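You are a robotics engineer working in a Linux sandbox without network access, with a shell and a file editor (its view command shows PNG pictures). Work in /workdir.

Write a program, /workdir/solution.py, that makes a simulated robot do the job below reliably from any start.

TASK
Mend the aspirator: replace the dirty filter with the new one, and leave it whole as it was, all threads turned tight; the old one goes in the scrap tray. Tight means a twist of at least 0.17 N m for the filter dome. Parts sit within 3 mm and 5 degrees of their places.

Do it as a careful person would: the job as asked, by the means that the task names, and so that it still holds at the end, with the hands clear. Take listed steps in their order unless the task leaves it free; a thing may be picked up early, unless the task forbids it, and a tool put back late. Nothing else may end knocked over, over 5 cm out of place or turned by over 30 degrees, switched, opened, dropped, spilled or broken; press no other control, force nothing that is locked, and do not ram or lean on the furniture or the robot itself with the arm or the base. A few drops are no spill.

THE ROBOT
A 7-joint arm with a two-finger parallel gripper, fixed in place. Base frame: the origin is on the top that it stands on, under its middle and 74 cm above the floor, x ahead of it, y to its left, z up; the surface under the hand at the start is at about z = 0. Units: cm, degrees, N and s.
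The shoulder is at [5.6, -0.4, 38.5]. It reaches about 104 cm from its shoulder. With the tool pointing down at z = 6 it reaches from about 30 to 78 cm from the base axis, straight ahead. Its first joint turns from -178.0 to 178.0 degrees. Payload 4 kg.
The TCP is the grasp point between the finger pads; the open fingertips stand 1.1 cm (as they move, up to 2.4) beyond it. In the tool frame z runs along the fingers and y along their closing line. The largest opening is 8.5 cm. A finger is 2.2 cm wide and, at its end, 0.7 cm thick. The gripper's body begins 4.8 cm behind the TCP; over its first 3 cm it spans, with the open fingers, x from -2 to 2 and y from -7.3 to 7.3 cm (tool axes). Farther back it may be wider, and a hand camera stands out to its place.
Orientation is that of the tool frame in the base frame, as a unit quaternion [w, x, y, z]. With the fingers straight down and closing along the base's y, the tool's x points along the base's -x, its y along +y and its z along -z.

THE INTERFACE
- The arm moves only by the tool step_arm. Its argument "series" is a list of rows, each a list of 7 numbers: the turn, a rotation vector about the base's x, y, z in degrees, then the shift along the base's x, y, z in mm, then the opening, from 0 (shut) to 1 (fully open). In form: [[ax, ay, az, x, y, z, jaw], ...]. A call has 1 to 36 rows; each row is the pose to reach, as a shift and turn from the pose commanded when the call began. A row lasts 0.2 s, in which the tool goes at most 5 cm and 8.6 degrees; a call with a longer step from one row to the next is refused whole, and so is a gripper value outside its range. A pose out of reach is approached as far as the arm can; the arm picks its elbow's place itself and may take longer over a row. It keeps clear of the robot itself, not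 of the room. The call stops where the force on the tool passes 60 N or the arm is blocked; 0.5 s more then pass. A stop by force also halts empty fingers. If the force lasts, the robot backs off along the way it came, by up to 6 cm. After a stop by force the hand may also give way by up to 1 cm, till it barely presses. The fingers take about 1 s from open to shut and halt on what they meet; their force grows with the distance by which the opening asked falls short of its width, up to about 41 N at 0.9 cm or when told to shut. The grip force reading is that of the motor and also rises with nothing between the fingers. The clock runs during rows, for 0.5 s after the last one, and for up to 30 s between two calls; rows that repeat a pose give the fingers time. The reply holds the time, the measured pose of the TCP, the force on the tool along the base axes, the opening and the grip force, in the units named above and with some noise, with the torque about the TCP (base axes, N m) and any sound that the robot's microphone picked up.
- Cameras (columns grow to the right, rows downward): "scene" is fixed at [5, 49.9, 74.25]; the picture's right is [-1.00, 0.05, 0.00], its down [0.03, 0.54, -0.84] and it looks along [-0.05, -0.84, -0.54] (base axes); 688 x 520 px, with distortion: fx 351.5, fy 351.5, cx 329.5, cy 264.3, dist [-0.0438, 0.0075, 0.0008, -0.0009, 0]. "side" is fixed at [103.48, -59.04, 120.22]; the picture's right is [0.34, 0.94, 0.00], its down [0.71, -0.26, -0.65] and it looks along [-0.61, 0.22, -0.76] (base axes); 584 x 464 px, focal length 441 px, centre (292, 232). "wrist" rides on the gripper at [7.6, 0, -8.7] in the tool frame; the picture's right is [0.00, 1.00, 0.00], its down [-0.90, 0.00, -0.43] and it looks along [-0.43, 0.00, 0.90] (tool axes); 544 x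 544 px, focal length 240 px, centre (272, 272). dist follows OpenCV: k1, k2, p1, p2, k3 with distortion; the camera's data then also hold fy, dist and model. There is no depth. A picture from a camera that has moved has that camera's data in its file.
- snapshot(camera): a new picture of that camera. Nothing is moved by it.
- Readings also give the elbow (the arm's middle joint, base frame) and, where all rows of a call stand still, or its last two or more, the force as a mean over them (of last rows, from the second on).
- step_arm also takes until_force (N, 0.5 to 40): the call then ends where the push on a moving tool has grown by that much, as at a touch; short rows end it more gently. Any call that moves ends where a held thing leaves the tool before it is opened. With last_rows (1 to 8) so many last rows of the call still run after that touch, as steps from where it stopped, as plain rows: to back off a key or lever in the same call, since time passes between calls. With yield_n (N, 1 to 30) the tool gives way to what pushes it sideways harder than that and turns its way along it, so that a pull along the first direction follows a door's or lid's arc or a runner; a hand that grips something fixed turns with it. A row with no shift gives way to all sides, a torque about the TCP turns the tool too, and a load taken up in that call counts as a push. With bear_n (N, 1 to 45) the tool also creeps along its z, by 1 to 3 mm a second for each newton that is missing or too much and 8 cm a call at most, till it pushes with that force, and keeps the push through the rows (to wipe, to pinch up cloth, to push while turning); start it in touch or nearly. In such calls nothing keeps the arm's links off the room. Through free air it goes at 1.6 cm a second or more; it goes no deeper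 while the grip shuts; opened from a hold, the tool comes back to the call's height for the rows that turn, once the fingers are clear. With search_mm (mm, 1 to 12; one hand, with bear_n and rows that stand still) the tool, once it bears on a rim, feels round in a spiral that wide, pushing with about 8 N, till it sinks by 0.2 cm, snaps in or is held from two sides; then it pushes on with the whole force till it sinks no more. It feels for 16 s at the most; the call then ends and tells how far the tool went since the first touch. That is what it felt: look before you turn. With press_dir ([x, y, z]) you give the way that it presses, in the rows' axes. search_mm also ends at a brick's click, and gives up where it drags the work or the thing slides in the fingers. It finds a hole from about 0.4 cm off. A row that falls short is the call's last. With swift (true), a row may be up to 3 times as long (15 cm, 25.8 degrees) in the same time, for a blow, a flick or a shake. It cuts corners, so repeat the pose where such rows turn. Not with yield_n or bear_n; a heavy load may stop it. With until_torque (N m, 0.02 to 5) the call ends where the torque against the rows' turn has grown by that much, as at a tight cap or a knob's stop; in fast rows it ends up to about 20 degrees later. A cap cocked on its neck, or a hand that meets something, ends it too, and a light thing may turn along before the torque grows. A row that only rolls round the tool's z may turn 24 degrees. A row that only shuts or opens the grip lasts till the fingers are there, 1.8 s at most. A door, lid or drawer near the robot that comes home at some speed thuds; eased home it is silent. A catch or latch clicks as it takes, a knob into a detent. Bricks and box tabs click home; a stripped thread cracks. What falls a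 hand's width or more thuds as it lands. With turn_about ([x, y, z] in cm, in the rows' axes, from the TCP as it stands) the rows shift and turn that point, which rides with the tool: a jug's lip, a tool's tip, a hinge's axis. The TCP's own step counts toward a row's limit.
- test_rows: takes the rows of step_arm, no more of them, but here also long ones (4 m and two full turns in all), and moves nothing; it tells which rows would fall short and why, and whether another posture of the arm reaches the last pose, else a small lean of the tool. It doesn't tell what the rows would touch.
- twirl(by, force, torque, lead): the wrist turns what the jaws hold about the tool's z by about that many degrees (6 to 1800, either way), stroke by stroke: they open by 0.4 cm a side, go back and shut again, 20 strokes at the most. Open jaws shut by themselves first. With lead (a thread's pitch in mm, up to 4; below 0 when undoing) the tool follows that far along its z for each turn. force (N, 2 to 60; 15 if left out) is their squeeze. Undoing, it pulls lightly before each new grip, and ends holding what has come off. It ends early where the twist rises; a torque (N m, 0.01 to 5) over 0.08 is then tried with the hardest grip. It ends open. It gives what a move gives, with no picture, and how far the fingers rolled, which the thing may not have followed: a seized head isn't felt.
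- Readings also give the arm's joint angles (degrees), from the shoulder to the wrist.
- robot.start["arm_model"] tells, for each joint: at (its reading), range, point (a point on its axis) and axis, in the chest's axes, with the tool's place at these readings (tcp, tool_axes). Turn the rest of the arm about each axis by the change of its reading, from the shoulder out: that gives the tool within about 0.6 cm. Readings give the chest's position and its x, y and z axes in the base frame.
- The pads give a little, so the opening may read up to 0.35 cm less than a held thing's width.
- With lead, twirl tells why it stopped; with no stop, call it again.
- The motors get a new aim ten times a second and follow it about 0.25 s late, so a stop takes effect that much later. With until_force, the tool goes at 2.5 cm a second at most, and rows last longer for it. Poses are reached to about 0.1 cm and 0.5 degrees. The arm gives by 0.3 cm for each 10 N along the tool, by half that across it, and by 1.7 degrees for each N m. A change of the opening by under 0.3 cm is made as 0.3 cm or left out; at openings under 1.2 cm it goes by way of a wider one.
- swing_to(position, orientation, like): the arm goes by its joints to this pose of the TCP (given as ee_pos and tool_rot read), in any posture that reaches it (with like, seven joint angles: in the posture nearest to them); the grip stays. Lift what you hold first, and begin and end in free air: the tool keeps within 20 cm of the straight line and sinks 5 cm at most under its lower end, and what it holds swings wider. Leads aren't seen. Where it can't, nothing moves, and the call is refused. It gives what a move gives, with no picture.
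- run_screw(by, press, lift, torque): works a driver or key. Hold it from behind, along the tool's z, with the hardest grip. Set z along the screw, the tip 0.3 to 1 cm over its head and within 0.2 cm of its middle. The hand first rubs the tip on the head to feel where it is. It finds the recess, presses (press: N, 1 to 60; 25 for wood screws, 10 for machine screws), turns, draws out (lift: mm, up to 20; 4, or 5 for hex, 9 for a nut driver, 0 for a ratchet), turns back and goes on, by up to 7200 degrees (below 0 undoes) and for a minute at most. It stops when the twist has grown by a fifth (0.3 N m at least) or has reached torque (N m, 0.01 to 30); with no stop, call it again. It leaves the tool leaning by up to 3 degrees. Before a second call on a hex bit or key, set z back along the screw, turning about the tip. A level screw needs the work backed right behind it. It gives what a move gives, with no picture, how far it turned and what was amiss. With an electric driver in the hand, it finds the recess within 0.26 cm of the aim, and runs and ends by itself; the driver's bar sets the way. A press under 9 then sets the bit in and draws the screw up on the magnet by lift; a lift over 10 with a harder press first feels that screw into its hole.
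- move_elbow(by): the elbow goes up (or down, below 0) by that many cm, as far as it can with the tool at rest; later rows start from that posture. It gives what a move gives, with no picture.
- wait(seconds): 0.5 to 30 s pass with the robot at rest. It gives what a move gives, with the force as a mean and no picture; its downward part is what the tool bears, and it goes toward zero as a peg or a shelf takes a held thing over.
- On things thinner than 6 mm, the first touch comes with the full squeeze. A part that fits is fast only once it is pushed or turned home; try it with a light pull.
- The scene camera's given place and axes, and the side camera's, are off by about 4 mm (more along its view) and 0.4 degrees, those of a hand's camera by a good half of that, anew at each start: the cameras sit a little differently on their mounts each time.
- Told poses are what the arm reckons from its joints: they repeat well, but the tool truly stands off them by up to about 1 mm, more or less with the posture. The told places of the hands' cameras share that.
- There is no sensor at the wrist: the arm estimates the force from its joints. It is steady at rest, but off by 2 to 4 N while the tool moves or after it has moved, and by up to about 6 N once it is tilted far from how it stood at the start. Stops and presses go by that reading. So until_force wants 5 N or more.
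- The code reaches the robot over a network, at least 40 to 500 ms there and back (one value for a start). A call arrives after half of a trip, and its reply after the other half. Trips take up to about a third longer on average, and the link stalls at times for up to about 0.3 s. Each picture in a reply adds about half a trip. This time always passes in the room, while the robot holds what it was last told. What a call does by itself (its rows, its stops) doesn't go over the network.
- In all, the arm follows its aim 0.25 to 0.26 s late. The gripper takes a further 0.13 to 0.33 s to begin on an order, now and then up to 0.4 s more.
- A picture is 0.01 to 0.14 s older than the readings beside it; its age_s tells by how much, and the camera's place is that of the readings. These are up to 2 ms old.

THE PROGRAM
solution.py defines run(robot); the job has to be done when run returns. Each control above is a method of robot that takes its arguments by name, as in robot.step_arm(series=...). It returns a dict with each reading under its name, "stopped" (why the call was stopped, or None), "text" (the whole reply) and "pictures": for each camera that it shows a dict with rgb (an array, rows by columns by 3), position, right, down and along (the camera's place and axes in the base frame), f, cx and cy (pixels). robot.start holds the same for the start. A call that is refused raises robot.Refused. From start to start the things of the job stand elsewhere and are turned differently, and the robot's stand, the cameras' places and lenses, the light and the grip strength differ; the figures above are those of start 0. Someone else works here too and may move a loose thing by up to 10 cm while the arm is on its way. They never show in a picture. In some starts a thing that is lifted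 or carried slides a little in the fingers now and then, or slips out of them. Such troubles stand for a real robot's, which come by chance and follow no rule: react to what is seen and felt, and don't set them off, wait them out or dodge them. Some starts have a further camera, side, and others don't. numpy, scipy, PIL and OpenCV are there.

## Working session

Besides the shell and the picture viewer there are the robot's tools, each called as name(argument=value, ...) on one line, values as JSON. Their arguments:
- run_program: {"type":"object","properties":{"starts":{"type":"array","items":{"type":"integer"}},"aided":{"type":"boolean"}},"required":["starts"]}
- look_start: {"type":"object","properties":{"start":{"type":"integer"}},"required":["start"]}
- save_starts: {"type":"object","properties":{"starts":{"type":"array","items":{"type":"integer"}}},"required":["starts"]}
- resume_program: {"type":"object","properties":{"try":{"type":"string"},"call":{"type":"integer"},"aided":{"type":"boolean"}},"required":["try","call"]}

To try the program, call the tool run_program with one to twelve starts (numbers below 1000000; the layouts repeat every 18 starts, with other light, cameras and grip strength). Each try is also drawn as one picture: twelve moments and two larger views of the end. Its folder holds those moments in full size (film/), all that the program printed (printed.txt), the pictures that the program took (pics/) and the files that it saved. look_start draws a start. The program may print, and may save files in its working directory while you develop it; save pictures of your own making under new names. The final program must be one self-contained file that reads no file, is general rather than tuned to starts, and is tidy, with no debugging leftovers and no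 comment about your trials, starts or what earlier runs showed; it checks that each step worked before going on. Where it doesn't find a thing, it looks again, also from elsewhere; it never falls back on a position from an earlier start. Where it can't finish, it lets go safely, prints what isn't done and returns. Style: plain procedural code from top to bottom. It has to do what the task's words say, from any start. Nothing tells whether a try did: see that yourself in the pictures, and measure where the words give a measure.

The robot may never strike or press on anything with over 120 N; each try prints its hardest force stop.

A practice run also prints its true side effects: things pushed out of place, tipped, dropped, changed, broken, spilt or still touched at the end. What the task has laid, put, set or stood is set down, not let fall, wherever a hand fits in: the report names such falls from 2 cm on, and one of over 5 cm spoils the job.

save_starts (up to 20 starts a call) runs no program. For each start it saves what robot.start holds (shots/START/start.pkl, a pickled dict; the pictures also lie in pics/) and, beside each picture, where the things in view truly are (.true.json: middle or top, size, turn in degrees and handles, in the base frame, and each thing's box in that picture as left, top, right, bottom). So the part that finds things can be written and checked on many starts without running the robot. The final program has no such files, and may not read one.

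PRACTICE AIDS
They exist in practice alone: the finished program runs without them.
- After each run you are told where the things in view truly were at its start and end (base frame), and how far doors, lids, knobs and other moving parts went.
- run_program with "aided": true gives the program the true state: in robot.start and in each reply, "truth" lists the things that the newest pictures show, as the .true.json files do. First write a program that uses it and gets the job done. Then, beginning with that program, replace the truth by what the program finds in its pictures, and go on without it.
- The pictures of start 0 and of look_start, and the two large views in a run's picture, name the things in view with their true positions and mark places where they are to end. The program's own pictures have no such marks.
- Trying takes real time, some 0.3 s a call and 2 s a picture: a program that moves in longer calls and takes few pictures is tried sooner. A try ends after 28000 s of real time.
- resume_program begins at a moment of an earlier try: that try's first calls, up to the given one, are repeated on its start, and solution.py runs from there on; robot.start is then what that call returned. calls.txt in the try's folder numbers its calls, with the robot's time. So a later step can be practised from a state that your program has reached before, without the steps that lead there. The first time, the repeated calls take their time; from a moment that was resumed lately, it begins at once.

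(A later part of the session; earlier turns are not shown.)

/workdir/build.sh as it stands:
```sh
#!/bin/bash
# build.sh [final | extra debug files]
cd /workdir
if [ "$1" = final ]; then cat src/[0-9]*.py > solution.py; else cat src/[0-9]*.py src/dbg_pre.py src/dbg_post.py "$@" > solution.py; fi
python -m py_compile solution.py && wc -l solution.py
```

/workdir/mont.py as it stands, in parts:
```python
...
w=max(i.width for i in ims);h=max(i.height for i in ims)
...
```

```bash
cd /workdir; cat src/30_find.py src/40_handle.py
```

```text
# ---------------------------------------------------------------- looking round

def overview(point):
    """A picture from high above a point, or from as near to that as the arm gets."""
    azimuth, radius = bearing(point), np.linalg.norm(point[:2] - SHOULDER[:2])
    tcp = polar(np.clip(radius, 38, 61), azimuth, 40)
    if np.linalg.norm(tcp - state["tcp"]) > 6 or state.get("overview", {}).get("tcp") is not state["tcp"]:
        travel(tcp, tool_axes(azimuth, 12))
        state["overview"] = look()
    return state["overview"]


def round_housing():
    """Overviews from above the housing and then from points all round it."""
    for offset in ((0, 0), (0, -16), (20, 0), (-20, 0), (0, 0), (28, -18), (-28, -18), (0, 10), (0, -32)):
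        yield overview(to_world(state["housing"], [*offset, 0]))


def look_at(target, way):
    """A close picture of a point from one side, or None where the camera cannot get there."""
    spin_now = wrap(tool_angles(state["axes"])[0] - bearing(state["tcp"]))
    turns = sorted(itertools.product(range(-150, 151, 15), (0, 12, -12, 24, 36)),
                   key=lambda turn: abs(turn[0] - spin_now) + abs(turn[1]))
    for distance, (spin, lean) in itertools.product((19, 24, 30), turns):
        axes = tool_axes(bearing(target) + spin, lean)
        tcp = target + distance * way - axes @ CAMERA
        x, y, z = -way @ axes
        if (-0.36 < x / z < 0.1 and abs(y / z) < 0.65 and tcp[2] > target[2] + 7 and at_ease(tcp, axes)
                and clearance(tcp, axes, FULL_OPENING) > 2.5):
            travel(tcp, axes)
            return look()
    return None


def move_housing(place):
    """Note the housing's place; what sits on its seat goes with it."""
    old_seat = seat() if "housing" in state else None
    state["housing"] = place
    for name, (centre, axis) in state["parts"].items():
        if np.linalg.norm((centre - old_seat)[:2]) < 0.6:
            state["parts"][name] = centre + seat() - old_seat, axis


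def find_housing():
    """Sweep the table from above until the housing shows; returns a picture from right over it."""
    start = state["housing"] if "housing" in state else polar(52, np.clip(bearing(state["tcp"]), -45, 45), 0)
    sweep = [polar(52, azimuth, 0) for azimuth in range(-90, 91, 30)]
    sweep.sort(key=lambda point: np.linalg.norm(point[:2] - start[:2]))
    for point in [start] + sweep:
        view = overview(point)
        place, score = spot_housing(view)
        if score > 0.3 and np.linalg.norm((place - point)[:2]) > 6:
            view = overview(place)
            place, score = spot_housing(view)
        if score > 0.8:
            place, share = fit_outline([view], HOUSING, place)
            if share > 0.35:
                turned = "housing" in state and abs(wrap(place[2] - state["housing"][2])) > 90
                move_housing(place + [0, 0, 180 * turned])
                return view
    raise Stuck("the aspirator is nowhere to be seen")


def find_tray():
    for view in round_housing():
        place, score = spot_tray(view)
        if score > 0.75:
            place, share = fit_outline([view], TRAY, place)
            if share > 0.4:
                state["tray"] = place
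                return
    raise Stuck("the scrap tray is nowhere to be seen")


def find_leaflet():
    """The leaflet stands behind the aspirator, in the arm's way."""
    best = 0.5
    for view in itertools.islice(round_housing(), 4):
        place, score = spot_leaflet(view)
        if score > best:
            state["leaflet"], best = place, score
        if best > 0.7:
            return


def check_housing(view):
    """Measure the housing's place anew in a close picture; tells whether it has stayed where it was."""
    place, share = fit_outline([view], HOUSING, state["housing"])
    if share > 0.2:
        move_housing(place)
        return True
    find_housing()
    return False


def check_tray(view):
    """Measure the tray's place anew in a close picture; tells whether it has stayed where it was."""
    before = state["tray"]
    place, share = fit_outline([view], TRAY, before)
    if share > 0.25:
        state["tray"] = place
    else:
        find_tray()
    return share > 0.25 and np.linalg.norm((place - before)[:2]) < 1.0


def inspect(name, spot):
    """Look closely round a spot, from above and from two sides; the part's centre and axis, or None."""
    view = look_at(spot, UP)
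    near = [other for other in likely_spots(view, name) if np.linalg.norm(other - spot) < 11] if view else []
    fits = [fit for other in near[:2] for fit in guess_part(view, name, other)]
    if not fits:
        return None
    centre, axis, _ = best_fit([view], name, fits)
    way = level(heading_of(axis) if abs(axis[2]) < 0.8 else bearing(centre) + 90)
    views = [view] + [other for side in (-0.6, 0.6) if (other := look_at(centre, unit(UP + side * way)))]
    fits = [fit_part(views, name, *fit[:2]) for fit in fits]
    fits = [fit for fit in fits if fit[2] > GOOD_FIT and supported(name, *fit[:2])]
    if not fits:
        return None
    centre, axis, _ = best_fit(views, name, fits)
    if name == "new filter" and bore_darkness(views, centre, axis) > bore_darkness(views, centre, -axis):
        axis = -axis
    if name == "dirty filter" and axis[2] < 0:
        axis = -axis
    return centre, axis


def find(name):
    """A part's centre and axis; if they are not known, it is sought all round."""
    if name in state["parts"]:
        return state["parts"][name]
    set_opening(FULL_OPENING)
    for view in round_housing():
        for spot in likely_spots(view, name)[:3]:
            if pose := inspect(name, spot):
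                state["parts"][name] = pose
                return pose
    raise Stuck(f"the {name} is nowhere to be seen")


# ---------------------------------------------------------------- taking and setting down

def spins():
    """Turns of the camera's side away from straight outward, the least first."""
    return sorted(range(-150, 151, 15), key=abs)


def breadth(name, axis, axes):
    """A part's width between the fingers once they have turned it square, and its width as it lies."""
    part, along = PARTS[name], min(abs(axis @ axes[:, 1]), 1.0)
    as_it_lies = 2 * (part["half"] * along + part["radius"] * np.sqrt(1 - along ** 2))
    return 2 * part["half" if along > 0.7 else "radius"], as_it_lies


def lying_grasp(name, centre, axes, width, opening):
    """The TCP that takes a lying part as deeply as the surface under it allows, or None."""
    radius = PARTS[name]["radius"]
    spheres = np.vstack([hand_spheres(width), hand_spheres(opening)])
    for bite in np.arange(0.4 + 0.3 * radius, 0.25, -0.1):
        tcp = centre - (fingertip(width) - bite) * axes[:, 2]
        if (tcp[2] + spheres[:, :3] @ axes[2] - spheres[:, 3]).min() > centre[2] - radius + 0.2:
            return tcp
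    return None


def grasps(name, centre, axis):
    """Free ways (tcp, axes, opening) to take a part: first those from which it can be stood up, last the skew ones."""
    standing = abs(axis[2]) > 0.8
    if standing:
        leans = (0, 15, 30) if axis[2] > 0 else (-22, 0, 15, 30)
        ways = [(tool_axes(bearing(centre) + spin, lean), 0, play)
                for play in (1.7, 0.9) for lean in leans for spin in spins()]
    else:
        turns = [(0, np.degrees(np.arcsin(axis[2])) - 22)] * (name != "dirty filter")
        turns += [(turn, lean) for pair in ((0, 180), (90, -90)) for lean in (0, 15, 30, -15) for turn in pair]
        ways = ((tool_axes(heading_of(axis) + turn + skew, lean, roll), slide, play)
                for skews, rolls, slides, play in (((0,), (0, -8, 8), (0,), 1.5),
                                                   ((0, -12, 12, -24, 24), (0, -10, 10, -20, 20), (0, -1, 1), 0.7))
                for turn, lean in turns for skew, roll, slide in itertools.product(skews, rolls, slides)
                if not (slide and turn % 180))
    for axes, slide, play in ways:
        width, as_it_lies = breadth(name, axis, axes)
        opening = min(as_it_lies + play, FULL_OPENING)
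        tcp = (centre - PARTS[name]["hold"] * axes[:, 2] if standing
               else lying_grasp(name, centre + slide * axis, axes, width, opening))
        if tcp is not None and opening > as_it_lies + 0.6 and all(
                at_ease(tcp + step, axes) and clearance(tcp + step, axes, opening, (name, "table")) > 0.13 * play
                for step in (0, -3 * axes[:, 2], -6 * axes[:, 2], 3 * UP)):
            yield tcp, axes, opening


def upright_lean(axis):
    """The tool's lean at which an axis, given in the tool frame, points up."""
    return np.degrees(np.arctan2(axis[0], -axis[2])) if abs(axis[1]) < 0.5 else 180.0


def hover(name):
    """Bring the open hand over a part and measure its place from there; returns the grasp."""
    centre, axis = find(name)
    grasp = next(grasps(name, centre, axis), None)
    if grasp is None:
        raise Stuck(f"the hand cannot get at the {name}")
    tcp, axes, state["opening"] = grasp
    travel(tcp - 6 * axes[:, 2], axes)
    view = look()
    seen, _, fit = fit_part([view], name, centre, axis, np.eye(3)[:2], [])
    if fit < GOOD_FIT or np.linalg.norm(seen - centre) > 1.0:
        raise Lost(name)
    if name == "new filter" and axis[2] > 0.8 and bore_darkness([view], seen, axis) > BORE_DARKNESS:
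        raise Lost(name)
    state["parts"][name] = seen, axis
    return tcp + seen - centre, axes


def reach_for(name, tcp, axes):
    """Put the open fingers round a part without pressing on anything."""
    start = here()
    if not shift(tcp, axes, step=0.5, until_force=12)["stopped"]:
        settle(tcp, axes)
    elif np.linalg.norm(state["tcp"] - tcp) < 0.7:
        rise(0.3)
    else:
        shift(*start)
        raise Lost(name)


def hold(name, centre, axis):
    state.update({"held": name, "in hand": (state["axes"].T @ (centre - state["tcp"]), state["axes"].T @ axis)})


def grip(name):
    """Shut the fingers on a part, where they have to stop at its width; returns its centre and axis."""
    (centre, axis), opening, closing = state["parts"][name], state["opening"], state["axes"][:, 1]
    width, as_it_lies = breadth(name, axis, state["axes"])
    gripped = set_opening(width - 1.2)["grip_width"]
    if not width - 0.45 < gripped < as_it_lies + 0.45:
        set_opening(opening)
        shift(state["tcp"] - 6 * state["axes"][:, 2])
        raise Lost(name)
    if gripped < width + 0.3:
        along = axis @ closing
        axis = unit(axis - along * closing) if abs(along) < 0.7 else np.sign(along) * closing
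    return centre - ((centre - state["tcp"]) @ closing) * closing, axis


def lift(distance, limit=30):
    """Draw the held part slowly up; if it pulls the aspirator along, set it back and let go."""
    name, start = state["held"], state["tcp"]
    reply = shift(start + distance * UP, step=0.25, until_force=limit)
    if reply["stopped"] or reply["force"][2] < -12:
        shift(start, step=0.25)
        let_go()
        rise(6)
        raise Lost(name)


def take(name):
    """Grip a part and lift it a little."""
    reach_for(name, *hover(name))
    hold(name, *grip(name))
    lift(3)


def check_hold(view):
    """Allow for a slide of the held part down the fingers, if the picture shows one."""
    centre, axis = held_pose()
    seen, _, fit = fit_part([view], state["held"], centre, axis, UP[None], [])
    if fit > GOOD_FIT and abs(seen[2] - centre[2]) > 0.55:
        hold(state["held"], seen, axis)


def resting_poses(spot, leans, turns):
    """Free poses in which the held part rests on a spot."""
    name, (centre, axis) = state["held"], state["in hand"]
    opening = state["reply"]["grip_width"] + 1.9
    for lean, spin in itertools.product(leans, turns):
        axes = tool_axes(bearing(spot) + spin, lean)
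        tcp = spot + rest_height(name, axes @ axis) * UP - axes @ centre
        if all(at_ease(tcp + z * UP, axes) and clearance(tcp + z * UP, axes, opening, ("table",)) > 0.6
               for z in (0, 4, 8)):
            yield tcp, axes


def free_spots():
    """Bare spots of the table in front of the leaflet, those with the shortest ways first."""
    view = state["overview"]
    spots = np.array([polar(radius, bearing(seat()) + turn, 0)
                      for radius in range(40, 69, 3) for turn in range(-72, 73, 3)])
    disc = np.array([radius * level(angle) for radius in (0, 2.5, 5, 7) for angle in range(0, 360, 20)])
    free = sample(view["table"], project(view, spots[:, None] + disc)).mean(axis=1) > 0.93
    free &= obstacle_distance(spots + 2 * UP, ("table",)) > 7.5
    if "leaflet" in state:
        free &= to_local(state["leaflet"], spots)[:, 1] < -LEAFLET["half"][1] - 5
    ways = np.linalg.norm(spots - seat(), axis=1) + 1.2 * np.linalg.norm(spots - state["tcp"], axis=1)
    return spots[free][np.argsort(ways[free])]


def aside_pose():
    """Where to set the held part down: upright if the hand can lean so far, else lying so that it can next time."""
    name, (centre, axis) = state["held"], state["in hand"]
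    leans = [wrap(upright_lean(axis) + turn) for turn in (0, -90, 90)] if abs(axis[1]) < 0.5 else [0]
    lean = min(leans, key=lambda lean: max(-38 - lean, lean - 72, 0))
    second_best = []
    for spot in free_spots():
        for tcp, axes in resting_poses(spot, [np.clip(lean, -38, 72)], [0] if lean > 40 else spins()):
            rest = settled(name, tcp + axes @ centre, axes @ axis)
            if following := next(grasps(name, *rest), None):
                if rest[1][2] < 0 or -1 < upright_lean(following[1].T @ rest[1]) < 72:
                    return tcp, axes
                second_best.append((tcp, axes))
    if not second_best:
        raise Stuck(f"there is no free place for the {name}")
    return second_best[0]


def set_down(tcp):
    """Lower the held part until it rests, with the TCP at about this point, and let go."""
    name = state["held"]
    shift(tcp + 1.5 * UP, step=0.4, until_force=10)
    for force in (5, 8):
        if lower_to_touch(3.0, force) and state["tcp"][2] < tcp[2] + 0.4:
            break
    slid = np.clip(state["tcp"][2] - tcp[2], -1.5, 1.5)
    let_go()
    centre, axis = state["parts"][name]
    state["parts"][name] = centre - slid * UP, axis
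    rise(7)


def put_aside():
    """Set the held part down; the hand is turned first and leant far only then, or the elbow would swing out."""
    tcp, axes = aside_pose()
    if tool_angles(axes)[1] > 40:
        travel(tcp + 8 * UP, tool_axes(bearing(tcp)))
    travel(tcp + 4 * UP, axes)
    set_down(tcp)


def stand_up(name):
    """Have a part stand on its open end where the hand can take it from straight above."""
    for _ in range(6):
        if state["held"] is None:
            centre, axis = find(name)
            grasp = next(grasps(name, centre, axis), None)
            if grasp and axis[2] > 0.97 and grasp[1][2, 2] < -0.999 and centre[2] < PARTS[name]["half"] + 1.3:
                state["parts"][name] = centre, UP
                return
            take(name)
        put_aside()
    raise Stuck(f"the {name} does not stand up")
```

```bash
cd /workdir; cat src/50_job.py
```

```text
# ---------------------------------------------------------------- the job
# Each step tells whether it has worked, and is tried again if not.

def survey():
    """Find the things that stand still, and measure the camera's mount against the housing."""
    shift(np.r_[state["tcp"][:2], max(state["tcp"][2], 40)])
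    views = [find_housing()]
    state["parts"].update({"filter dome": (seat(), UP), "dirty filter": (seat(), UP)})
    find_leaflet()
    find_tray()
    for along, spin in ((-4, 0), (4.8, 115), (4.8, 0), (4.8, -115)):
        tcp = to_world(state["housing"], [along, 0, SEATED_Z + 8])
        travel(tcp, tool_axes(bearing(tcp) + spin))
        views.append(look())
    place, share = fit_outline(views, HOUSING, state["housing"], calibrate=True)
    if share < 0.35 or np.abs(state["mount"]).max() > 1.5:
        state["mount"] = np.zeros(6)
        return False
    move_housing(place)
    return True


def ready_new_filter():
    stand_up("new filter")
    hover("new filter")
    return True


def over_seat(height):
    """Bring the upright hand over the seat and look; returns the picture, or None if the aspirator has moved."""
    travel(seat() + height * UP, tool_axes(bearing(seat())))
    view = look()
    return view if check_housing(view) else None


def unscrew_dome():
    """Turn the dome off its thread and lift it over the filter; tells whether it is then held.

    A dome that sits loose at the thread's start does not turn back, but follows a light pull.
    """
    name = "filter dome"
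    overview(state["housing"])
    opening = state["opening"] = 2 * PARTS[name]["radius"] + 1.8
    if not over_seat(7):
        return False
    reach_for(name, np.r_[seat()[:2], state["parts"][name][0][2] + PARTS[name]["hold"]], state["axes"])
    grip(name)
    for _ in range(3):
        stopped = note(state["robot"].twirl(by=-900, force=25, lead=-THREAD_PITCH_MM, torque=UNDO_NM))["stopped"]
        if stopped:
            break
    if "come off" not in (stopped or ""):
        set_opening(opening)
        grip(name)
    hold(name, state["tcp"] - UP, UP)
    lift(6, limit=12)
    return True


def park_dome():
    name = "filter dome"
    if state["held"] is None and on_seat(find(name)[0]) and not unscrew_dome():
        return False
    stand_up(name)
    return True


def in_tray(centre):
    return centre[2] < TRAY["top"] + 0.7 and box_distance(centre[None], state["tray"], TRAY["half"], np.inf)[0] < -1.2


def over_tray():
    """Bring the held part over the tray's middle; returns the TCP at which it will rest there."""
    for _ in range(4):
        leans = (0, 8, -8, 16, -16, 24, -24, 32, 40)
        pose = next(resting_poses(np.r_[state["tray"][:2], TRAY["floor"]], leans, spins()), None)
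        if pose is None:
            raise Stuck("the hand cannot get into the scrap tray")
        travel(pose[0] + 9 * UP, pose[1])
        if check_tray(look()):
            return pose[0]
    raise Stuck("the scrap tray is not where it was seen")


def scrap_dirty_filter():
    name = "dirty filter"
    centre, _ = find(name)
    find_tray()
    if in_tray(centre):
        return True
    if on_seat(centre) and not over_seat(8):
        return False
    take(name)
    set_down(over_tray())
    view = look()
    centre, _, fit = fit_part([view], name, *state["parts"][name], np.eye(3)[:2])
    check_tray(view)
    if fit < GOOD_FIT or not in_tray(centre):
        raise Lost(name)
    return True


def lower_onto_seat(name, home, near_home):
    """Carry a standing part over the seat and feel it onto it; tells whether it went on, still held.

    It is on if it sinks to within home of its seated height, or to within near_home after a search.
    """
    stand_up(name)
    take(name)
    view = over_seat(8)
    if view is None:
        return False
    check_hold(view)
    axes = tool_axes(bearing(seat()))
    above = seat() + 2.2 * UP - axes @ state["in hand"][0]
    shift(above + 4 * UP, axes)
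    for search_mm in (4, 7):
        shift(above, axes, step=0.4, until_force=10)
        if not state["reply"]["stopped"]:
            settle(above, axes)
        lower_to_touch(3.0)
        if held_pose()[0][2] < SEATED_Z + home:
            return True
        bear(10, rows=5, search_mm=search_mm)
        if held_pose()[0][2] < SEATED_Z + near_home and on_seat(held_pose()[0]):
            return True
        bear(2)
        lift(2, limit=12)
    lift(5, limit=12)
    put_aside()
    raise Lost(name)


def fit_new_filter():
    name = "new filter"
    if not lower_onto_seat(name, home=0.6, near_home=1.1):
        return False
    clicked = any(bear(force) for force in (20, 32, 45)) or clicks(shift(state["tcp"] - 0.25 * UP, step=0.05))
    bear(2)
    if not clicked:
        clicked = bool(shift(state["tcp"] + 0.8 * UP, step=0.05, until_force=5)["stopped"])
        clicked |= bear(45)
        bear(2)
    let_go()
    rise(6)
    centre, _, fit = fit_part([look()], name, seat(), UP, np.eye(3)[:2], [])
    if not clicked or fit < GOOD_FIT or np.linalg.norm(centre - seat()) > 0.3:
        raise Lost(name)
    state["parts"][name] = seat(), UP
    return True


def dome_is_tight():
    """Grip the dome and turn it gently; it is tight if it takes the twist within a few degrees."""
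    axes = tool_axes(bearing(seat()))
    send(arc(here(), (state["tcp"], axes)))
    width = 2 * PARTS["filter dome"]["radius"]
    gripped = abs(set_opening(width - 1.2)["grip_width"] - width) < 0.45
    turn = [(state["tcp"], tool_axes(bearing(seat()) - angle)) for angle in np.arange(0.5, 15, 0.5)]
    stopped = send(turn, until_torque=TIGHT_NM)["stopped"]
    set_opening(width + 1.8)
    return gripped and "torque" in (stopped or "")


def dome_is_home():
    """Feel the dome's top with shut fingers; a cocked dome stands higher than a seated one."""
    top = seat() + (PARTS["filter dome"]["half"] + fingertip(0.0)) * UP
    shift(np.r_[state["tcp"][:2], top[2] + 2.5])
    set_opening(0.0)
    shift(top + 1.5 * UP)
    home = lower_to_touch(2.5) and state["tcp"][2] < top[2] + 0.35
    rise(3)
    return home


def screw_dome_on():
    name = "filter dome"
    if not park_dome() or not lower_onto_seat(name, home=1.1, near_home=2.0):
        return False
    state["held"], state["parts"][name] = None, (seat(), UP)
    for _ in range(2):
        reply = note(state["robot"].twirl(by=1400, force=25, lead=THREAD_PITCH_MM, torque=TIGHT_NM))
        if "twist" in (reply["stopped"] or ""):
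            break
    set_opening(2 * PARTS[name]["radius"] + 1.8)
    return dome_is_tight() & dome_is_home()


def go_clear():
    set_opening(FULL_OPENING)
    travel(np.r_[state["tcp"][:2], 32], tool_axes(bearing(state["tcp"])))
    return True


def persist(step):
    """Try a step until it has worked; a part that is lost on the way is sought anew."""
    for _ in range(8):
        try:
            if step():
                return
        except Lost as lost:
            state["parts"].pop(lost.args[0], None)
    raise Stuck("it did not work in several tries")


def give_up():
    """Set down what is held, on a free spot if there is one, and take the hand away."""
    for way in (put_aside, lambda: set_down(state["tcp"] * [1, 1, 0])):
        if state["held"]:
            with contextlib.suppress(Stuck, Lost, state["robot"].Refused):
                way()
    with contextlib.suppress(Stuck, Lost, state["robot"].Refused):
        set_opening(FULL_OPENING)
        rise(max(30 - state["tcp"][2], 0))


def run(robot):
    state.clear()
    state.update(robot=robot, held=None, parts={}, opening=FULL_OPENING, mount=np.zeros(6))
    note(robot.start)
    steps = [(survey, "finding the aspirator and the scrap tray"),
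             (ready_new_filter, "standing the new filter ready"),
             (park_dome, "taking the dome off"),
             (scrap_dirty_filter, "putting the dirty filter in the scrap tray"),
             (fit_new_filter, "pressing the new filter on"),
             (screw_dome_on, "screwing the dome tight"),
             (go_clear, "taking the hand clear")]
    for number, (step, _) in enumerate(steps):
        try:
            persist(step)
        except (Stuck, robot.Refused) as trouble:
            give_up()
            print(f"Stopped, as {trouble}. Not done: " + "; ".join(words for _, words in steps[number:]) + ".")
            return
    print("The new filter is in, the dome is tight and the dirty filter is in the scrap tray.")
```

```bash
cd /workdir; ./build.sh final; cp solution.py final_f.py; rm -rf src_f; cp -r src src_f; md5sum solution.py final_f.py
```

```text
1313 solution.py
6f77b5b9547f6660377febce61fda5ca  solution.py
6f77b5b9547f6660377febce61fda5ca  final_f.py
```

run_program(starts=[162,163,164,165,166,167,168,169,170,171,172,173])

```text
start 162: the program ran to its end; ended at 370 s after 108 calls; force stops 0; side effects: none; picture: runs/049_start162/film.png
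truly, at the start (base frame, cm): aspirator middle [59.4, -15.1, 4.2], turned 141.0 degrees; new filter middle [70.0, -31.7, 2.3], turned -154.0 degrees; filter dome middle [55.3, -12.5, 9.1], turned 141.0 degrees; dirty filter middle [55.3, -12.5, 9.1], turned 141.0 degrees; scrap tray top [41.4, -1.0, 0.4], turned 115.0 degrees; filter leaflet middle [32.7, -22.1, 13.3], turned 140.0 degrees; scrap tray middle [41.4, -1.0, 1.4], turned 115.0 degrees; filter board middle [73.1, -28.7, 0.5], turned 136.0 degrees
truly, at the end (base frame, cm): aspirator middle [59.3, -15.1, 4.2], turned 138.0 degrees; new filter middle [55.3, -12.3, 9.1], turned 163.0 degrees; filter dome middle [55.3, -12.3, 9.1], turned -39.0 degrees; dirty filter middle [41.4, -0.9, 2.5], turned 154.0 degrees; scrap tray top [41.4, -1.0, 0.4], turned 115.0 degrees; filter leaflet middle [32.7, -22.1, 13.3], turned 140.0 degrees; scrap tray middle [41.4, -1.0, 1.4], turned 115.0 degrees; filter board middle [73.1, -28.7, 0.5], turned 136.0 degrees
The new filter is in, the dome is tight and the dirty filter is in the scrap tray.

start 163: the program ran to its end; ended at 353 s after 106 calls; force stops 0; side effects: none; picture: runs/049_start163/film.png
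truly, at the start (base frame, cm): aspirator middle [60.7, -11.2, 4.2], turned 143.0 degrees; new filter middle [70.5, -24.6, 2.3], turned -147.0 degrees; filter dome middle [56.5, -8.8, 9.1], turned 143.0 degrees; dirty filter middle [56.5, -8.8, 9.1], turned 143.0 degrees; scrap tray top [41.9, 0.1, 0.4], turned 133.0 degrees; scrap tray middle [41.9, 0.1, 1.4], turned 133.0 degrees; filter leaflet middle [38.8, -26.6, 13.3], turned 148.0 degrees; filter board middle [69.4, -28.1, 0.5], turned 139.0 degrees
truly, at the end (base frame, cm): aspirator middle [60.5, -11.2, 4.2], turned 143.0 degrees; new filter middle [56.3, -8.8, 9.1], turned 170.0 degrees; filter dome middle [56.3, -8.8, 9.1], turned -34.0 degrees; dirty filter middle [42.0, 0.2, 2.5], turned 153.0 degrees; scrap tray top [41.9, 0.1, 0.4], turned 133.0 degrees; filter leaflet middle [38.8, -26.6, 13.3], turned 148.0 degrees; scrap tray middle [41.9, 0.1, 1.4], turned 133.0 degrees; filter board middle [69.4, -28.1, 0.5], turned 139.0 degrees
The new filter is in, the dome is tight and the dirty filter is in the scrap tray.

start 164: the program ran to its end; ended at 356 s after 111 calls; force stops 0; side effects: none; picture: runs/049_start164/film.png
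truly, at the start (base frame, cm): aspirator middle [36.4, 48.7, 4.2], turned 92.0 degrees; new filter middle [30.9, 23.2, 1.9], turned -154.0 degrees; filter dome middle [35.6, 53.4, 9.1], turned 92.0 degrees; dirty filter middle [35.6, 53.4, 9.1], turned 92.0 degrees; scrap tray top [32.9, 73.2, 0.4], turned 82.0 degrees
truly, at the end (base frame, cm): aspirator middle [36.4, 48.7, 4.2], turned 93.0 degrees; new filter middle [35.6, 53.4, 9.1], turned -17.0 degrees; filter dome middle [35.6, 53.4, 9.1], turned -92.0 degrees; dirty filter middle [33.1, 74.2, 2.5], turned 100.0 degrees; scrap tray top [32.9, 73.2, 0.4], turned 82.0 degrees; filter leaflet middle [10.5, 49.8, 13.3], turned 87.0 degrees; scrap tray middle [32.9, 73.2, 1.4], turned 82.0 degrees; filter board middle [33.3, 29.6, 0.5], turned 97.0 degrees
The new filter is in, the dome is tight and the dirty filter is in the scrap tray.

start 165: the program ran to its end; ended at 356 s after 123 calls; force stops 0; side effects: none; picture: runs/049_start165/film.png
truly, at the start (base frame, cm): aspirator middle [58.3, -14.1, 4.2], turned 146.0 degrees; new filter middle [70.3, -30.0, 2.3], turned 80.0 degrees; filter dome middle [54.0, -11.9, 9.1], turned 146.0 degrees; dirty filter middle [54.0, -11.9, 9.1], turned 146.0 degrees; scrap tray top [39.8, -3.3, 0.4], turned 142.0 degrees; scrap tray middle [39.8, -3.3, 1.4], turned 142.0 degrees
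truly, at the end (base frame, cm): aspirator middle [58.1, -14.1, 4.2], turned 147.0 degrees; new filter middle [53.7, -12.1, 9.1], turned 157.0 degrees; filter dome middle [53.7, -12.1, 9.1], turned -33.0 degrees; dirty filter middle [39.9, -3.2, 2.5], turned 155.0 degrees; scrap tray top [39.8, -3.3, 0.4], turned 142.0 degrees; filter leaflet middle [31.9, -27.2, 13.3], turned 123.0 degrees; scrap tray middle [39.8, -3.3, 1.4], turned 142.0 degrees; filter board middle [69.1, -34.0, 0.5], turned 144.0 degrees
The new filter is in, the dome is tight and the dirty filter is in the scrap tray.

start 166: the program ran to its end; ended at 376 s after 118 calls; force stops 0; side effects: none; picture: runs/049_start166/film.png
truly, at the start (base frame, cm): aspirator middle [61.5, -12.3, 4.2], turned 152.0 degrees; new filter middle [74.4, -27.7, 2.3], turned 42.0 degrees; filter dome middle [57.0, -10.6, 9.1], turned 152.0 degrees; dirty filter middle [57.0, -10.6, 9.1], turned 152.0 degrees; scrap tray top [43.8, -0.5, 0.4], turned 126.0 degrees; scrap tray middle [43.8, -0.5, 1.4], turned 126.0 degrees; filter leaflet middle [40.4, -26.9, 13.3], turned 145.0 degrees
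truly, at the end (base frame, cm): aspirator middle [61.4, -12.3, 4.2], turned 152.0 degrees; new filter middle [56.9, -10.6, 9.1], turned 171.0 degrees; filter dome middle [56.9, -10.6, 9.1], turned -28.0 degrees; dirty filter middle [43.7, -0.3, 2.5], turned 163.0 degrees; scrap tray top [43.8, -0.5, 0.4], turned 126.0 degrees; filter leaflet middle [40.4, -26.9, 13.3], turned 145.0 degrees; scrap tray middle [43.8, -0.5, 1.4], turned 126.0 degrees; filter board middle [74.2, -30.9, 0.5], turned 119.0 degrees
The new filter is in, the dome is tight and the dirty filter is in the scrap tray.

start 167: the program ran to its end; ended at 371 s after 117 calls; force stops 0; side effects: none; picture: runs/049_start167/film.png
truly, at the start (base frame, cm): aspirator middle [54.1, -19.5, 4.2], turned 121.0 degrees; new filter middle [66.4, -38.7, 2.3], turned -121.0 degrees; filter dome middle [51.1, -15.7, 9.1], turned 121.0 degrees; dirty filter middle [51.1, -15.7, 9.1], turned 121.0 degrees; scrap tray top [35.4, -5.8, 0.4], turned 145.0 degrees; scrap tray middle [35.4, -5.8, 1.4], turned 145.0 degrees
truly, at the end (base frame, cm): aspirator middle [54.0, -19.5, 4.2], turned 121.0 degrees; new filter middle [51.0, -15.7, 9.1], turned 145.0 degrees; filter dome middle [51.0, -15.7, 9.1], turned -60.0 degrees; dirty filter middle [35.4, -5.8, 2.5], turned 130.0 degrees; scrap tray top [35.4, -5.8, 0.4], turned 145.0 degrees; filter leaflet middle [39.5, -36.6, 13.3], turned 133.0 degrees; scrap tray middle [35.4, -5.8, 1.4], turned 145.0 degrees; filter board middle [67.0, -36.1, 0.5], turned 138.0 degrees
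The new filter is in, the dome is tight and the dirty filter is in the scrap tray.

start 168: the program ran to its end; ended at 385 s after 120 calls; force stops 0; side effects: none; picture: runs/049_start168/film.png
truly, at the start (base frame, cm): aspirator middle [6.4, -60.3, 4.2], turned -42.0 degrees; new filter middle [1.1, -36.6, 2.3], turned 21.0 degrees; filter dome middle [10.4, -63.1, 9.1], turned -42.0 degrees; dirty filter middle [10.4, -63.1, 9.1], turned -42.0 degrees; scrap tray top [30.1, -71.0, 0.4], turned -79.0 degrees; filter board middle [-0.4, -39.2, 0.5], turned -39.0 degrees
truly, at the end (base frame, cm): aspirator middle [6.6, -60.0, 4.2], turned -41.0 degrees; new filter middle [10.6, -62.8, 9.1], turned 113.0 degrees; filter dome middle [10.6, -62.8, 9.1], turned 1.0 degrees; dirty filter middle [30.1, -71.5, 2.5], turned -29.0 degrees; scrap tray top [30.1, -71.0, 0.4], turned -79.0 degrees; filter leaflet middle [34.2, -44.8, 13.3], turned -52.0 degrees; scrap tray middle [30.1, -71.0, 1.4], turned -79.0 degrees; filter board middle [-0.4, -39.2, 0.5], turned -39.0 degrees
The new filter is in, the dome is tight and the dirty filter is in the scrap tray.

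start 169: the program ran to its end; ended at 385 s after 119 calls; force stops 0; side effects: none; picture: runs/049_start169/film.png
truly, at the start (base frame, cm): aspirator middle [13.3, -57.0, 4.2], turned -39.0 degrees; new filter middle [9.1, -44.0, 1.4], turned -28.0 degrees; filter dome middle [17.4, -59.6, 9.1], turned -39.0 degrees; dirty filter middle [17.4, -59.6, 9.1], turned -39.0 degrees; scrap tray top [30.5, -71.8, 0.4], turned -62.0 degrees; filter leaflet middle [37.4, -50.4, 13.3], turned -40.0 degrees; filter board middle [-0.4, -44.2, 0.5], turned -38.0 degrees; scrap tray middle [30.5, -71.8, 1.4], turned -62.0 degrees
truly, at the end (base frame, cm): aspirator middle [13.5, -56.8, 4.2], turned -37.0 degrees; new filter middle [17.7, -59.2, 9.1], turned -57.0 degrees; filter dome middle [17.7, -59.2, 9.1], turned 143.0 degrees; dirty filter middle [30.6, -72.4, 2.5], turned -32.0 degrees; scrap tray top [30.5, -71.8, 0.4], turned -62.0 degrees; filter leaflet middle [37.4, -50.4, 13.3], turned -40.0 degrees; scrap tray middle [30.5, -71.8, 1.4], turned -62.0 degrees; filter board middle [-0.4, -44.2, 0.5], turned -38.0 degrees
The new filter is in, the dome is tight and the dirty filter is in the scrap tray.

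start 170: the program ran to its end; ended at 399 s after 126 calls; force stops 0; side effects: none; picture: runs/049_start170/film.png
truly, at the start (base frame, cm): aspirator middle [61.5, -8.8, 4.2], turned 136.0 degrees; new filter middle [76.8, -36.0, 1.4], turned 149.0 degrees; filter dome middle [57.6, -5.9, 9.1], turned 136.0 degrees; dirty filter middle [57.6, -5.9, 9.1], turned 136.0 degrees; scrap tray top [41.8, 2.3, 0.4], turned 129.0 degrees; scrap tray middle [41.8, 2.3, 1.4], turned 129.0 degrees; filter leaflet middle [30.2, -21.8, 13.3], turned 149.0 degrees
truly, at the end (base frame, cm): aspirator middle [61.4, -8.8, 4.2], turned 137.0 degrees; new filter middle [57.4, -6.0, 9.1], turned -178.0 degrees; filter dome middle [57.4, -6.0, 9.1], turned -33.0 degrees; dirty filter middle [41.7, 2.5, 2.5], turned 146.0 degrees; scrap tray top [41.8, 2.3, 0.4], turned 129.0 degrees; scrap tray middle [41.8, 2.3, 1.4], turned 129.0 degrees; filter board middle [68.7, -25.3, 0.5], turned 126.0 degrees; filter leaflet middle [30.2, -21.8, 13.3], turned 149.0 degrees
The new filter is in, the dome is tight and the dirty filter is in the scrap tray.

start 171: the program ran to its end; ended at 363 s after 112 calls; force stops 0; side effects: none; picture: runs/049_start171/film.png
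truly, at the start (base frame, cm): aspirator middle [50.6, -6.7, 4.2], turned 145.0 degrees; new filter middle [64.0, -23.0, 2.3], turned 116.0 degrees; filter dome middle [46.3, -4.4, 9.1], turned 145.0 degrees; dirty filter middle [46.3, -4.4, 9.1], turned 145.0 degrees; scrap tray top [34.1, 4.5, 0.4], turned 135.0 degrees; scrap tray middle [34.1, 4.5, 1.4], turned 135.0 degrees
truly, at the end (base frame, cm): aspirator middle [50.6, -6.7, 4.2], turned 143.0 degrees; new filter middle [46.4, -4.3, 9.1], turned 171.0 degrees; filter dome middle [46.4, -4.3, 9.1], turned -33.0 degrees; dirty filter middle [34.4, 4.5, 2.5], turned 160.0 degrees; scrap tray top [34.1, 4.5, 0.4], turned 135.0 degrees; scrap tray middle [34.1, 4.5, 1.4], turned 135.0 degrees; filter leaflet middle [27.1, -23.8, 13.3], turned 137.0 degrees; filter board middle [61.7, -23.0, 0.5], turned 124.0 degrees
The new filter is in, the dome is tight and the dirty filter is in the scrap tray.

start 172: the program ran to its end; ended at 364 s after 117 calls; force stops 0; side effects: none; picture: runs/049_start172/film.png
truly, at the start (base frame, cm): aspirator middle [32.9, 48.6, 4.2], turned 93.0 degrees; new filter middle [30.5, 25.3, 2.3], turned 44.0 degrees; filter dome middle [32.0, 53.4, 9.1], turned 93.0 degrees; dirty filter middle [32.0, 53.4, 9.1], turned 93.0 degrees; scrap tray top [28.3, 70.9, 0.4], turned 66.0 degrees; filter leaflet middle [7.2, 57.8, 13.3], turned 89.0 degrees; filter board middle [28.9, 30.1, 0.5], turned 66.0 degrees
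truly, at the end (base frame, cm): aspirator middle [32.9, 48.6, 4.2], turned 91.0 degrees; new filter middle [32.2, 53.4, 9.1], turned -129.0 degrees; filter dome middle [32.2, 53.4, 9.1], turned -89.0 degrees; dirty filter middle [28.4, 71.2, 2.5], turned 104.0 degrees; scrap tray top [28.3, 70.9, 0.4], turned 66.0 degrees; filter leaflet middle [7.2, 57.8, 13.3], turned 89.0 degrees; scrap tray middle [28.3, 70.9, 1.4], turned 66.0 degrees; filter board middle [28.9, 30.1, 0.5], turned 66.0 degrees
The new filter is in, the dome is tight and the dirty filter is in the scrap tray.

start 173: the program ran to its end; ended at 343 s after 109 calls; force stops 0; side effects: none; picture: runs/049_start173/film.png
truly, at the start (base frame, cm): aspirator middle [56.6, 9.7, 4.2], turned 35.0 degrees; new filter middle [38.5, -3.2, 2.3], turned 155.0 degrees; filter dome middle [60.2, 13.0, 9.1], turned 35.0 degrees; dirty filter middle [60.2, 13.0, 9.1], turned 35.0 degrees; scrap tray top [73.9, 29.3, 0.4], turned 70.0 degrees; filter board middle [42.8, -1.8, 0.5], turned 44.0 degrees; filter leaflet middle [44.0, 32.9, 13.3], turned 35.0 degrees; scrap tray middle [73.9, 29.3, 1.4], turned 70.0 degrees
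truly, at the end (base frame, cm): aspirator middle [56.5, 9.8, 4.2], turned 33.0 degrees; new filter middle [60.2, 12.9, 9.1], turned -168.0 degrees; filter dome middle [60.2, 12.9, 9.1], turned -140.0 degrees; dirty filter middle [74.4, 29.5, 2.5], turned 33.0 degrees; scrap tray top [73.9, 29.3, 0.4], turned 70.0 degrees; filter leaflet middle [44.0, 32.9, 13.3], turned 35.0 degrees; scrap tray middle [73.9, 29.3, 1.4], turned 70.0 degrees; filter board middle [42.8, -1.8, 0.5], turned 44.0 degrees
The new filter is in, the dome is tight and the dirty filter is in the scrap tray.
```

```bash
cd /workdir; ls runs/049_start168 | head; ls runs/049_start168/pics | wc -l; cut -c1-200 runs/049_start168/calls.txt | sed -n '1,3p;60,125p'; cat runs/049_start168/printed.txt
```

```text
calls.txt
film
film.png
pics
printed.txt
solution.py
56
1 1.4 s step_arm
2 5.8 s step_arm
3 5.9 s snapshot
60 198.0 s step_arm
61 199.6 s step_arm
62 200.6 s step_arm
63 203.4 s step_arm
64 203.4 s snapshot
65 205.7 s step_arm
66 205.8 s snapshot
67 207.4 s step_arm
68 207.4 s snapshot
69 210.8 s step_arm
70 212.3 s step_arm
71 215.3 s step_arm
72 217.9 s step_arm
73 218.0 s snapshot
74 223.3 s step_arm
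75 227.3 s step_arm
76 228.7 s step_arm
77 230.4 s step_arm
78 230.5 s snapshot
79 235.4 s step_arm
80 235.5 s snapshot
81 239.0 s step_arm
82 240.8 s step_arm
83 243.8 s step_arm
84 247.4 s step_arm
85 247.5 s snapshot
86 248.5 s step_arm
87 251.3 s step_arm
88 252.3 s step_arm
89 257.1 s step_arm
90 259.2 s step_arm
91 261.4 s step_arm
92 263.6 s step_arm
93 265.2 s step_arm
94 266.2 s step_arm
95 266.3 s snapshot
96 268.8 s step_arm
97 268.9 s snapshot
98 272.3 s step_arm
99 273.3 s step_arm
100 274.3 s step_arm
101 275.9 s step_arm
102 278.9 s step_arm
103 281.6 s step_arm
104 281.7 s snapshot
105 282.8 s step_arm
106 285.4 s step_arm
107 288.4 s step_arm
108 362.9 s twirl
109 364.3 s step_arm
110 368.1 s step_arm
111 369.7 s step_arm
112 370.9 s step_arm
113 372.4 s step_arm
114 373.4 s step_arm
115 375.6 s step_arm
116 376.4 s step_arm
117 380.0 s step_arm
118 380.8 s step_arm
119 383.0 s step_arm
120 384.8 s step_arm
The new filter is in, the dome is tight and the dirty filter is in the scrap tray.
```

View /workdir/runs/049_start168/film.png

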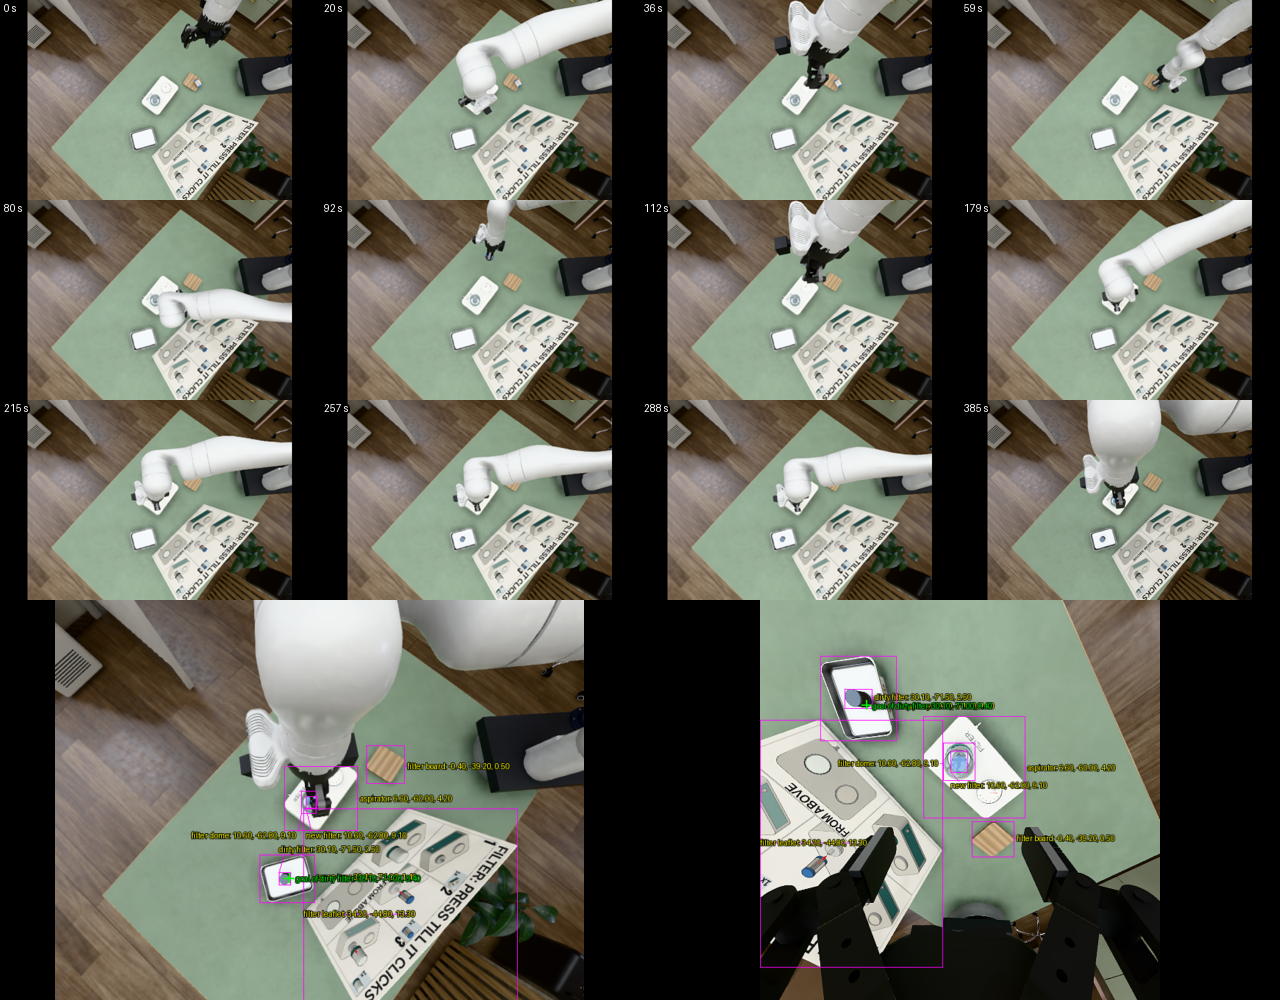

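```bash
cd /workdir; python - <<'E'
import glob
for r in sorted(glob.glob('runs/049_*')):
    rows=[l.split() for l in open(r+'/calls.txt')]
    s=''.join({'step_arm':'.','snapshot':'s','twirl':'T','move_elbow':'E'}.get(w[3],'?') for w in rows)
    tw=[round(float(b[1])-float(a[1])) for a,b in zip(rows,rows[1:]) if b[3]=='twirl']
    print(r[-3:],tw,s)
E
ls runs/049_start168/pics | head -4; cat mont.py | head -20
```

```text
162 [58, 60] ..s.s.s.Es.s.Es..s.s.s.s.s.....E.....s.s.s...T.......s.s.s.....s....s.s....s........s.s....s...T............
163 [61, 61] ..s.s.s.s.s.Es..s.s.s.s.s......E.....s.s.s..T.......s.s.s....s....s.s....s........s.s....s...T............
164 [60, 62] ..s.s.Es.Es.s.Es..s.s.s.s.s...........s.s.s...T.......s.s.s....s....s.s....s..........s.s....s....T............
165 [59, 59] ..s.s.s.s.s.Es..s.s.s.s.s............s.s.s..T.......s.s.s....s....s.s......s.s.s.s.s.....s.........s.s....s...T............
166 [60, 60] ..s.s.s.Es.s.Es..s.s.s.s.s...........s..........s.s.s..T.......s.s.s.....s....s.s....s........s.s....s...T............
167 [59, 60] ..s.s.s.s.s.Es..s.s.s.s.s..........s..........s.s.s..T.......s.s.s....s....s.s....s..........s.s....s...T............
168 [59, 74] ..s.s.s.Es.s.Es..s.s.s.s.Es.........s.....E.....s.s.s..T.......s.s.s....s....s.s....s.........s.s......s...T............
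169 [59, 60] ..s.s.s.Es.s.Es..s.s.s.s.s.....E.....s...........s.s.s..T.......s.s.s....s....s.s....s.........s.s....s...T............
170 [60, 60] ..s.s.s.Es.s.Es..s.s.s.s.s......s.s.s.s.s...........s.s.s..T.......s.s.s....s....s.s.....s...........s.s.....s...T............
171 [61, 60] ..s.s.s.s.s.s.Es..s.s.s.s.s............s.s.s..T.......s.s.s.....s....s.s....s.........s.s......s...T............
172 [60, 60] ..s.s.s.s.s.Es..s.s.s.s.Es.........s.....E.....s.s.s..T.......s.s.s....s....s.s....s.........s.s....s...T............
173 [59, 60] ..s.s.s.Es.s.Es..s.s.s.s.s......E.....s.s.s..T........s.s.s....s....s.s....s.........s.s....s...T............
000_scene.json
000_scene.png
000_side.json
000_side.png
import sys
from PIL import Image
# usage: mont.py out cols scale [crop x0,y0,x1,y1|-] files...
out, cols, sc, crop = sys.argv[1], int(sys.argv[2]), float(sys.argv[3]), sys.argv[4]
ims=[Image.open(f).convert('RGB') for f in sys.argv[5:]]
if crop!='-': ims=[i.crop(tuple(map(int,crop.split(',')))) for i in ims]
ims=[i.resize((int(i.width*sc),int(i.height*sc)),Image.LANCZOS) for i in ims]
w=max(i.width for i in ims);h=max(i.height for i in ims)
M=Image.new('RGB',(w*cols,h*((len(ims)+cols-1)//cols)))
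for k,i in enumerate(ims): M.paste(i,((k%cols)*w,(k//cols)*h))
M.save(out)
```

```bash
cd /workdir; python mont.py a.png 6 0.4 - $(ls runs/049_start165/pics/*wrist.png | sed -n '16,30p'); python mont.py b.png 6 0.4 - $(ls runs/049_start170/pics/*wrist.png | sed -n '9,20p'); ls runs/049_start165/pics/*wrist.png | sed -n '16,30p' | xargs -n1 basename | tr '\n' ' '; echo; ls runs/049_start170/pics/*wrist.png | sed -n '9,20p' | xargs -n1 basename | tr '\n' ' '; echo; sed -n '24,36p' runs/049_start170/calls.txt | tr '\n' ';'; echo; sed -n '70,90p' runs/049_start165/calls.txt | tr '\n' ';'; cat src/dbg_pre.py | head -40
```

```text
069_wrist.png 071_wrist.png 073_wrist.png 079_wrist.png 085_wrist.png 087_wrist.png 095_wrist.png 097_wrist.png 100_wrist.png 102_wrist.png 104_wrist.png 111_wrist.png 122_wrist.png 124_wrist.png 130_wrist.png 
026_wrist.png 028_wrist.png 031_wrist.png 033_wrist.png 043_wrist.png 046_wrist.png 048_wrist.png 051_wrist.png 053_wrist.png 070_wrist.png 073_wrist.png 075_wrist.png 
24 47.0 s snapshot;25 51.2 s step_arm;26 51.4 s snapshot;27 54.8 s step_arm;28 56.8 s step_arm;29 59.9 s step_arm;30 64.7 s step_arm;31 66.8 s step_arm;32 69.9 s step_arm;33 70.2 s snapshot;34 73.1 s step_arm;35 73.3 s snapshot;36 75.7 s step_arm;
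70 205.2 s step_arm;71 206.6 s step_arm;72 208.2 s step_arm;73 209.1 s step_arm;74 210.7 s step_arm;75 213.6 s step_arm;76 213.7 s snapshot;77 216.6 s step_arm;78 216.7 s snapshot;79 219.0 s step_arm;80 219.0 s snapshot;81 221.7 s step_arm;82 221.8 s snapshot;83 224.6 s step_arm;84 224.7 s snapshot;85 227.7 s step_arm;86 228.7 s step_arm;87 230.4 s step_arm;88 233.4 s step_arm;89 236.2 s step_arm;90 236.2 s snapshot;
_LOG = open('log.txt', 'w')
def log(*a):
    print(*a, file=_LOG, flush=True)
def brief(r):
    return ' | '.join(l for l in r['text'].split('\n') if not l.startswith(('chest', 'elbow', 'joints allow', 'tool_rot')))
class Spy:
    def __init__(self, robot):
        self.r = robot; self.start = robot.start; self.Refused = robot.Refused; self.n = 0; self.k = 0
    def __getattr__(self, name):
        f = getattr(self.r, name)
        def g(**kw):
            import inspect as _insp
            who = '<'.join(s.function for s in _insp.stack(0)[1:8] if s.function not in ('send', 'note', 'g', 'run', '_run_code', '_run_module_as_main', 'run_path', '<module>', '<listcomp>', '_run', '<lambda>'))
            self.n += 1
            try:
                r = f(**kw)
            except Exception as e:
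                log(self.n, name, who, 'REFUSED', e); raise
            opts = {k: v for k, v in kw.items() if k != 'series'}
            if name == 'snapshot':
                self.k += 1
                pic = r['pictures'][kw['camera']]
                import pickle
                with open('snap_%03d.pkl' % self.k, 'wb') as fh:
                    pickle.dump(dict(pic={k: v for k, v in pic.items() if k != 'rgb'}, png=cv2.imencode('.png', pic['rgb'])[1], who=who, truth=r.get('truth'), cam=kw['camera'], ee=r.get('ee_pos'), rot=r.get('tool_rot'), grip=state['reply']['grip_width'], held=state.get('held'), call=self.n, state={k: v for k, v in state.items() if k not in ('robot', 'reply', 'overview')}), fh)
                log(self.n, 'SNAP', self.k, who, [(t['name'][:7], t.get('centre'), t['yaw'], t.get('tilt')) for t in r.get('truth', []) if t['name'] in ('aspirator', 'new filter', 'dirty filter', 'filter dome')])
                for t in r.get('truth') or []:
                    if t['name'] == state.get('held'):
                        log('  # TRUE in hand', np.round(state['axes'].T @ (np.array(t['centre']) - state['tcp']), 2), 'tilt', t.get('tilt'), 'believed', np.round(state['in hand'][0], 2), 'lean', round(tool_angles(state['axes'])[1]))
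            else:
                log(self.n, name, who, len(kw.get('series', [])), opts or '', brief(r))
            return r
        return g
```

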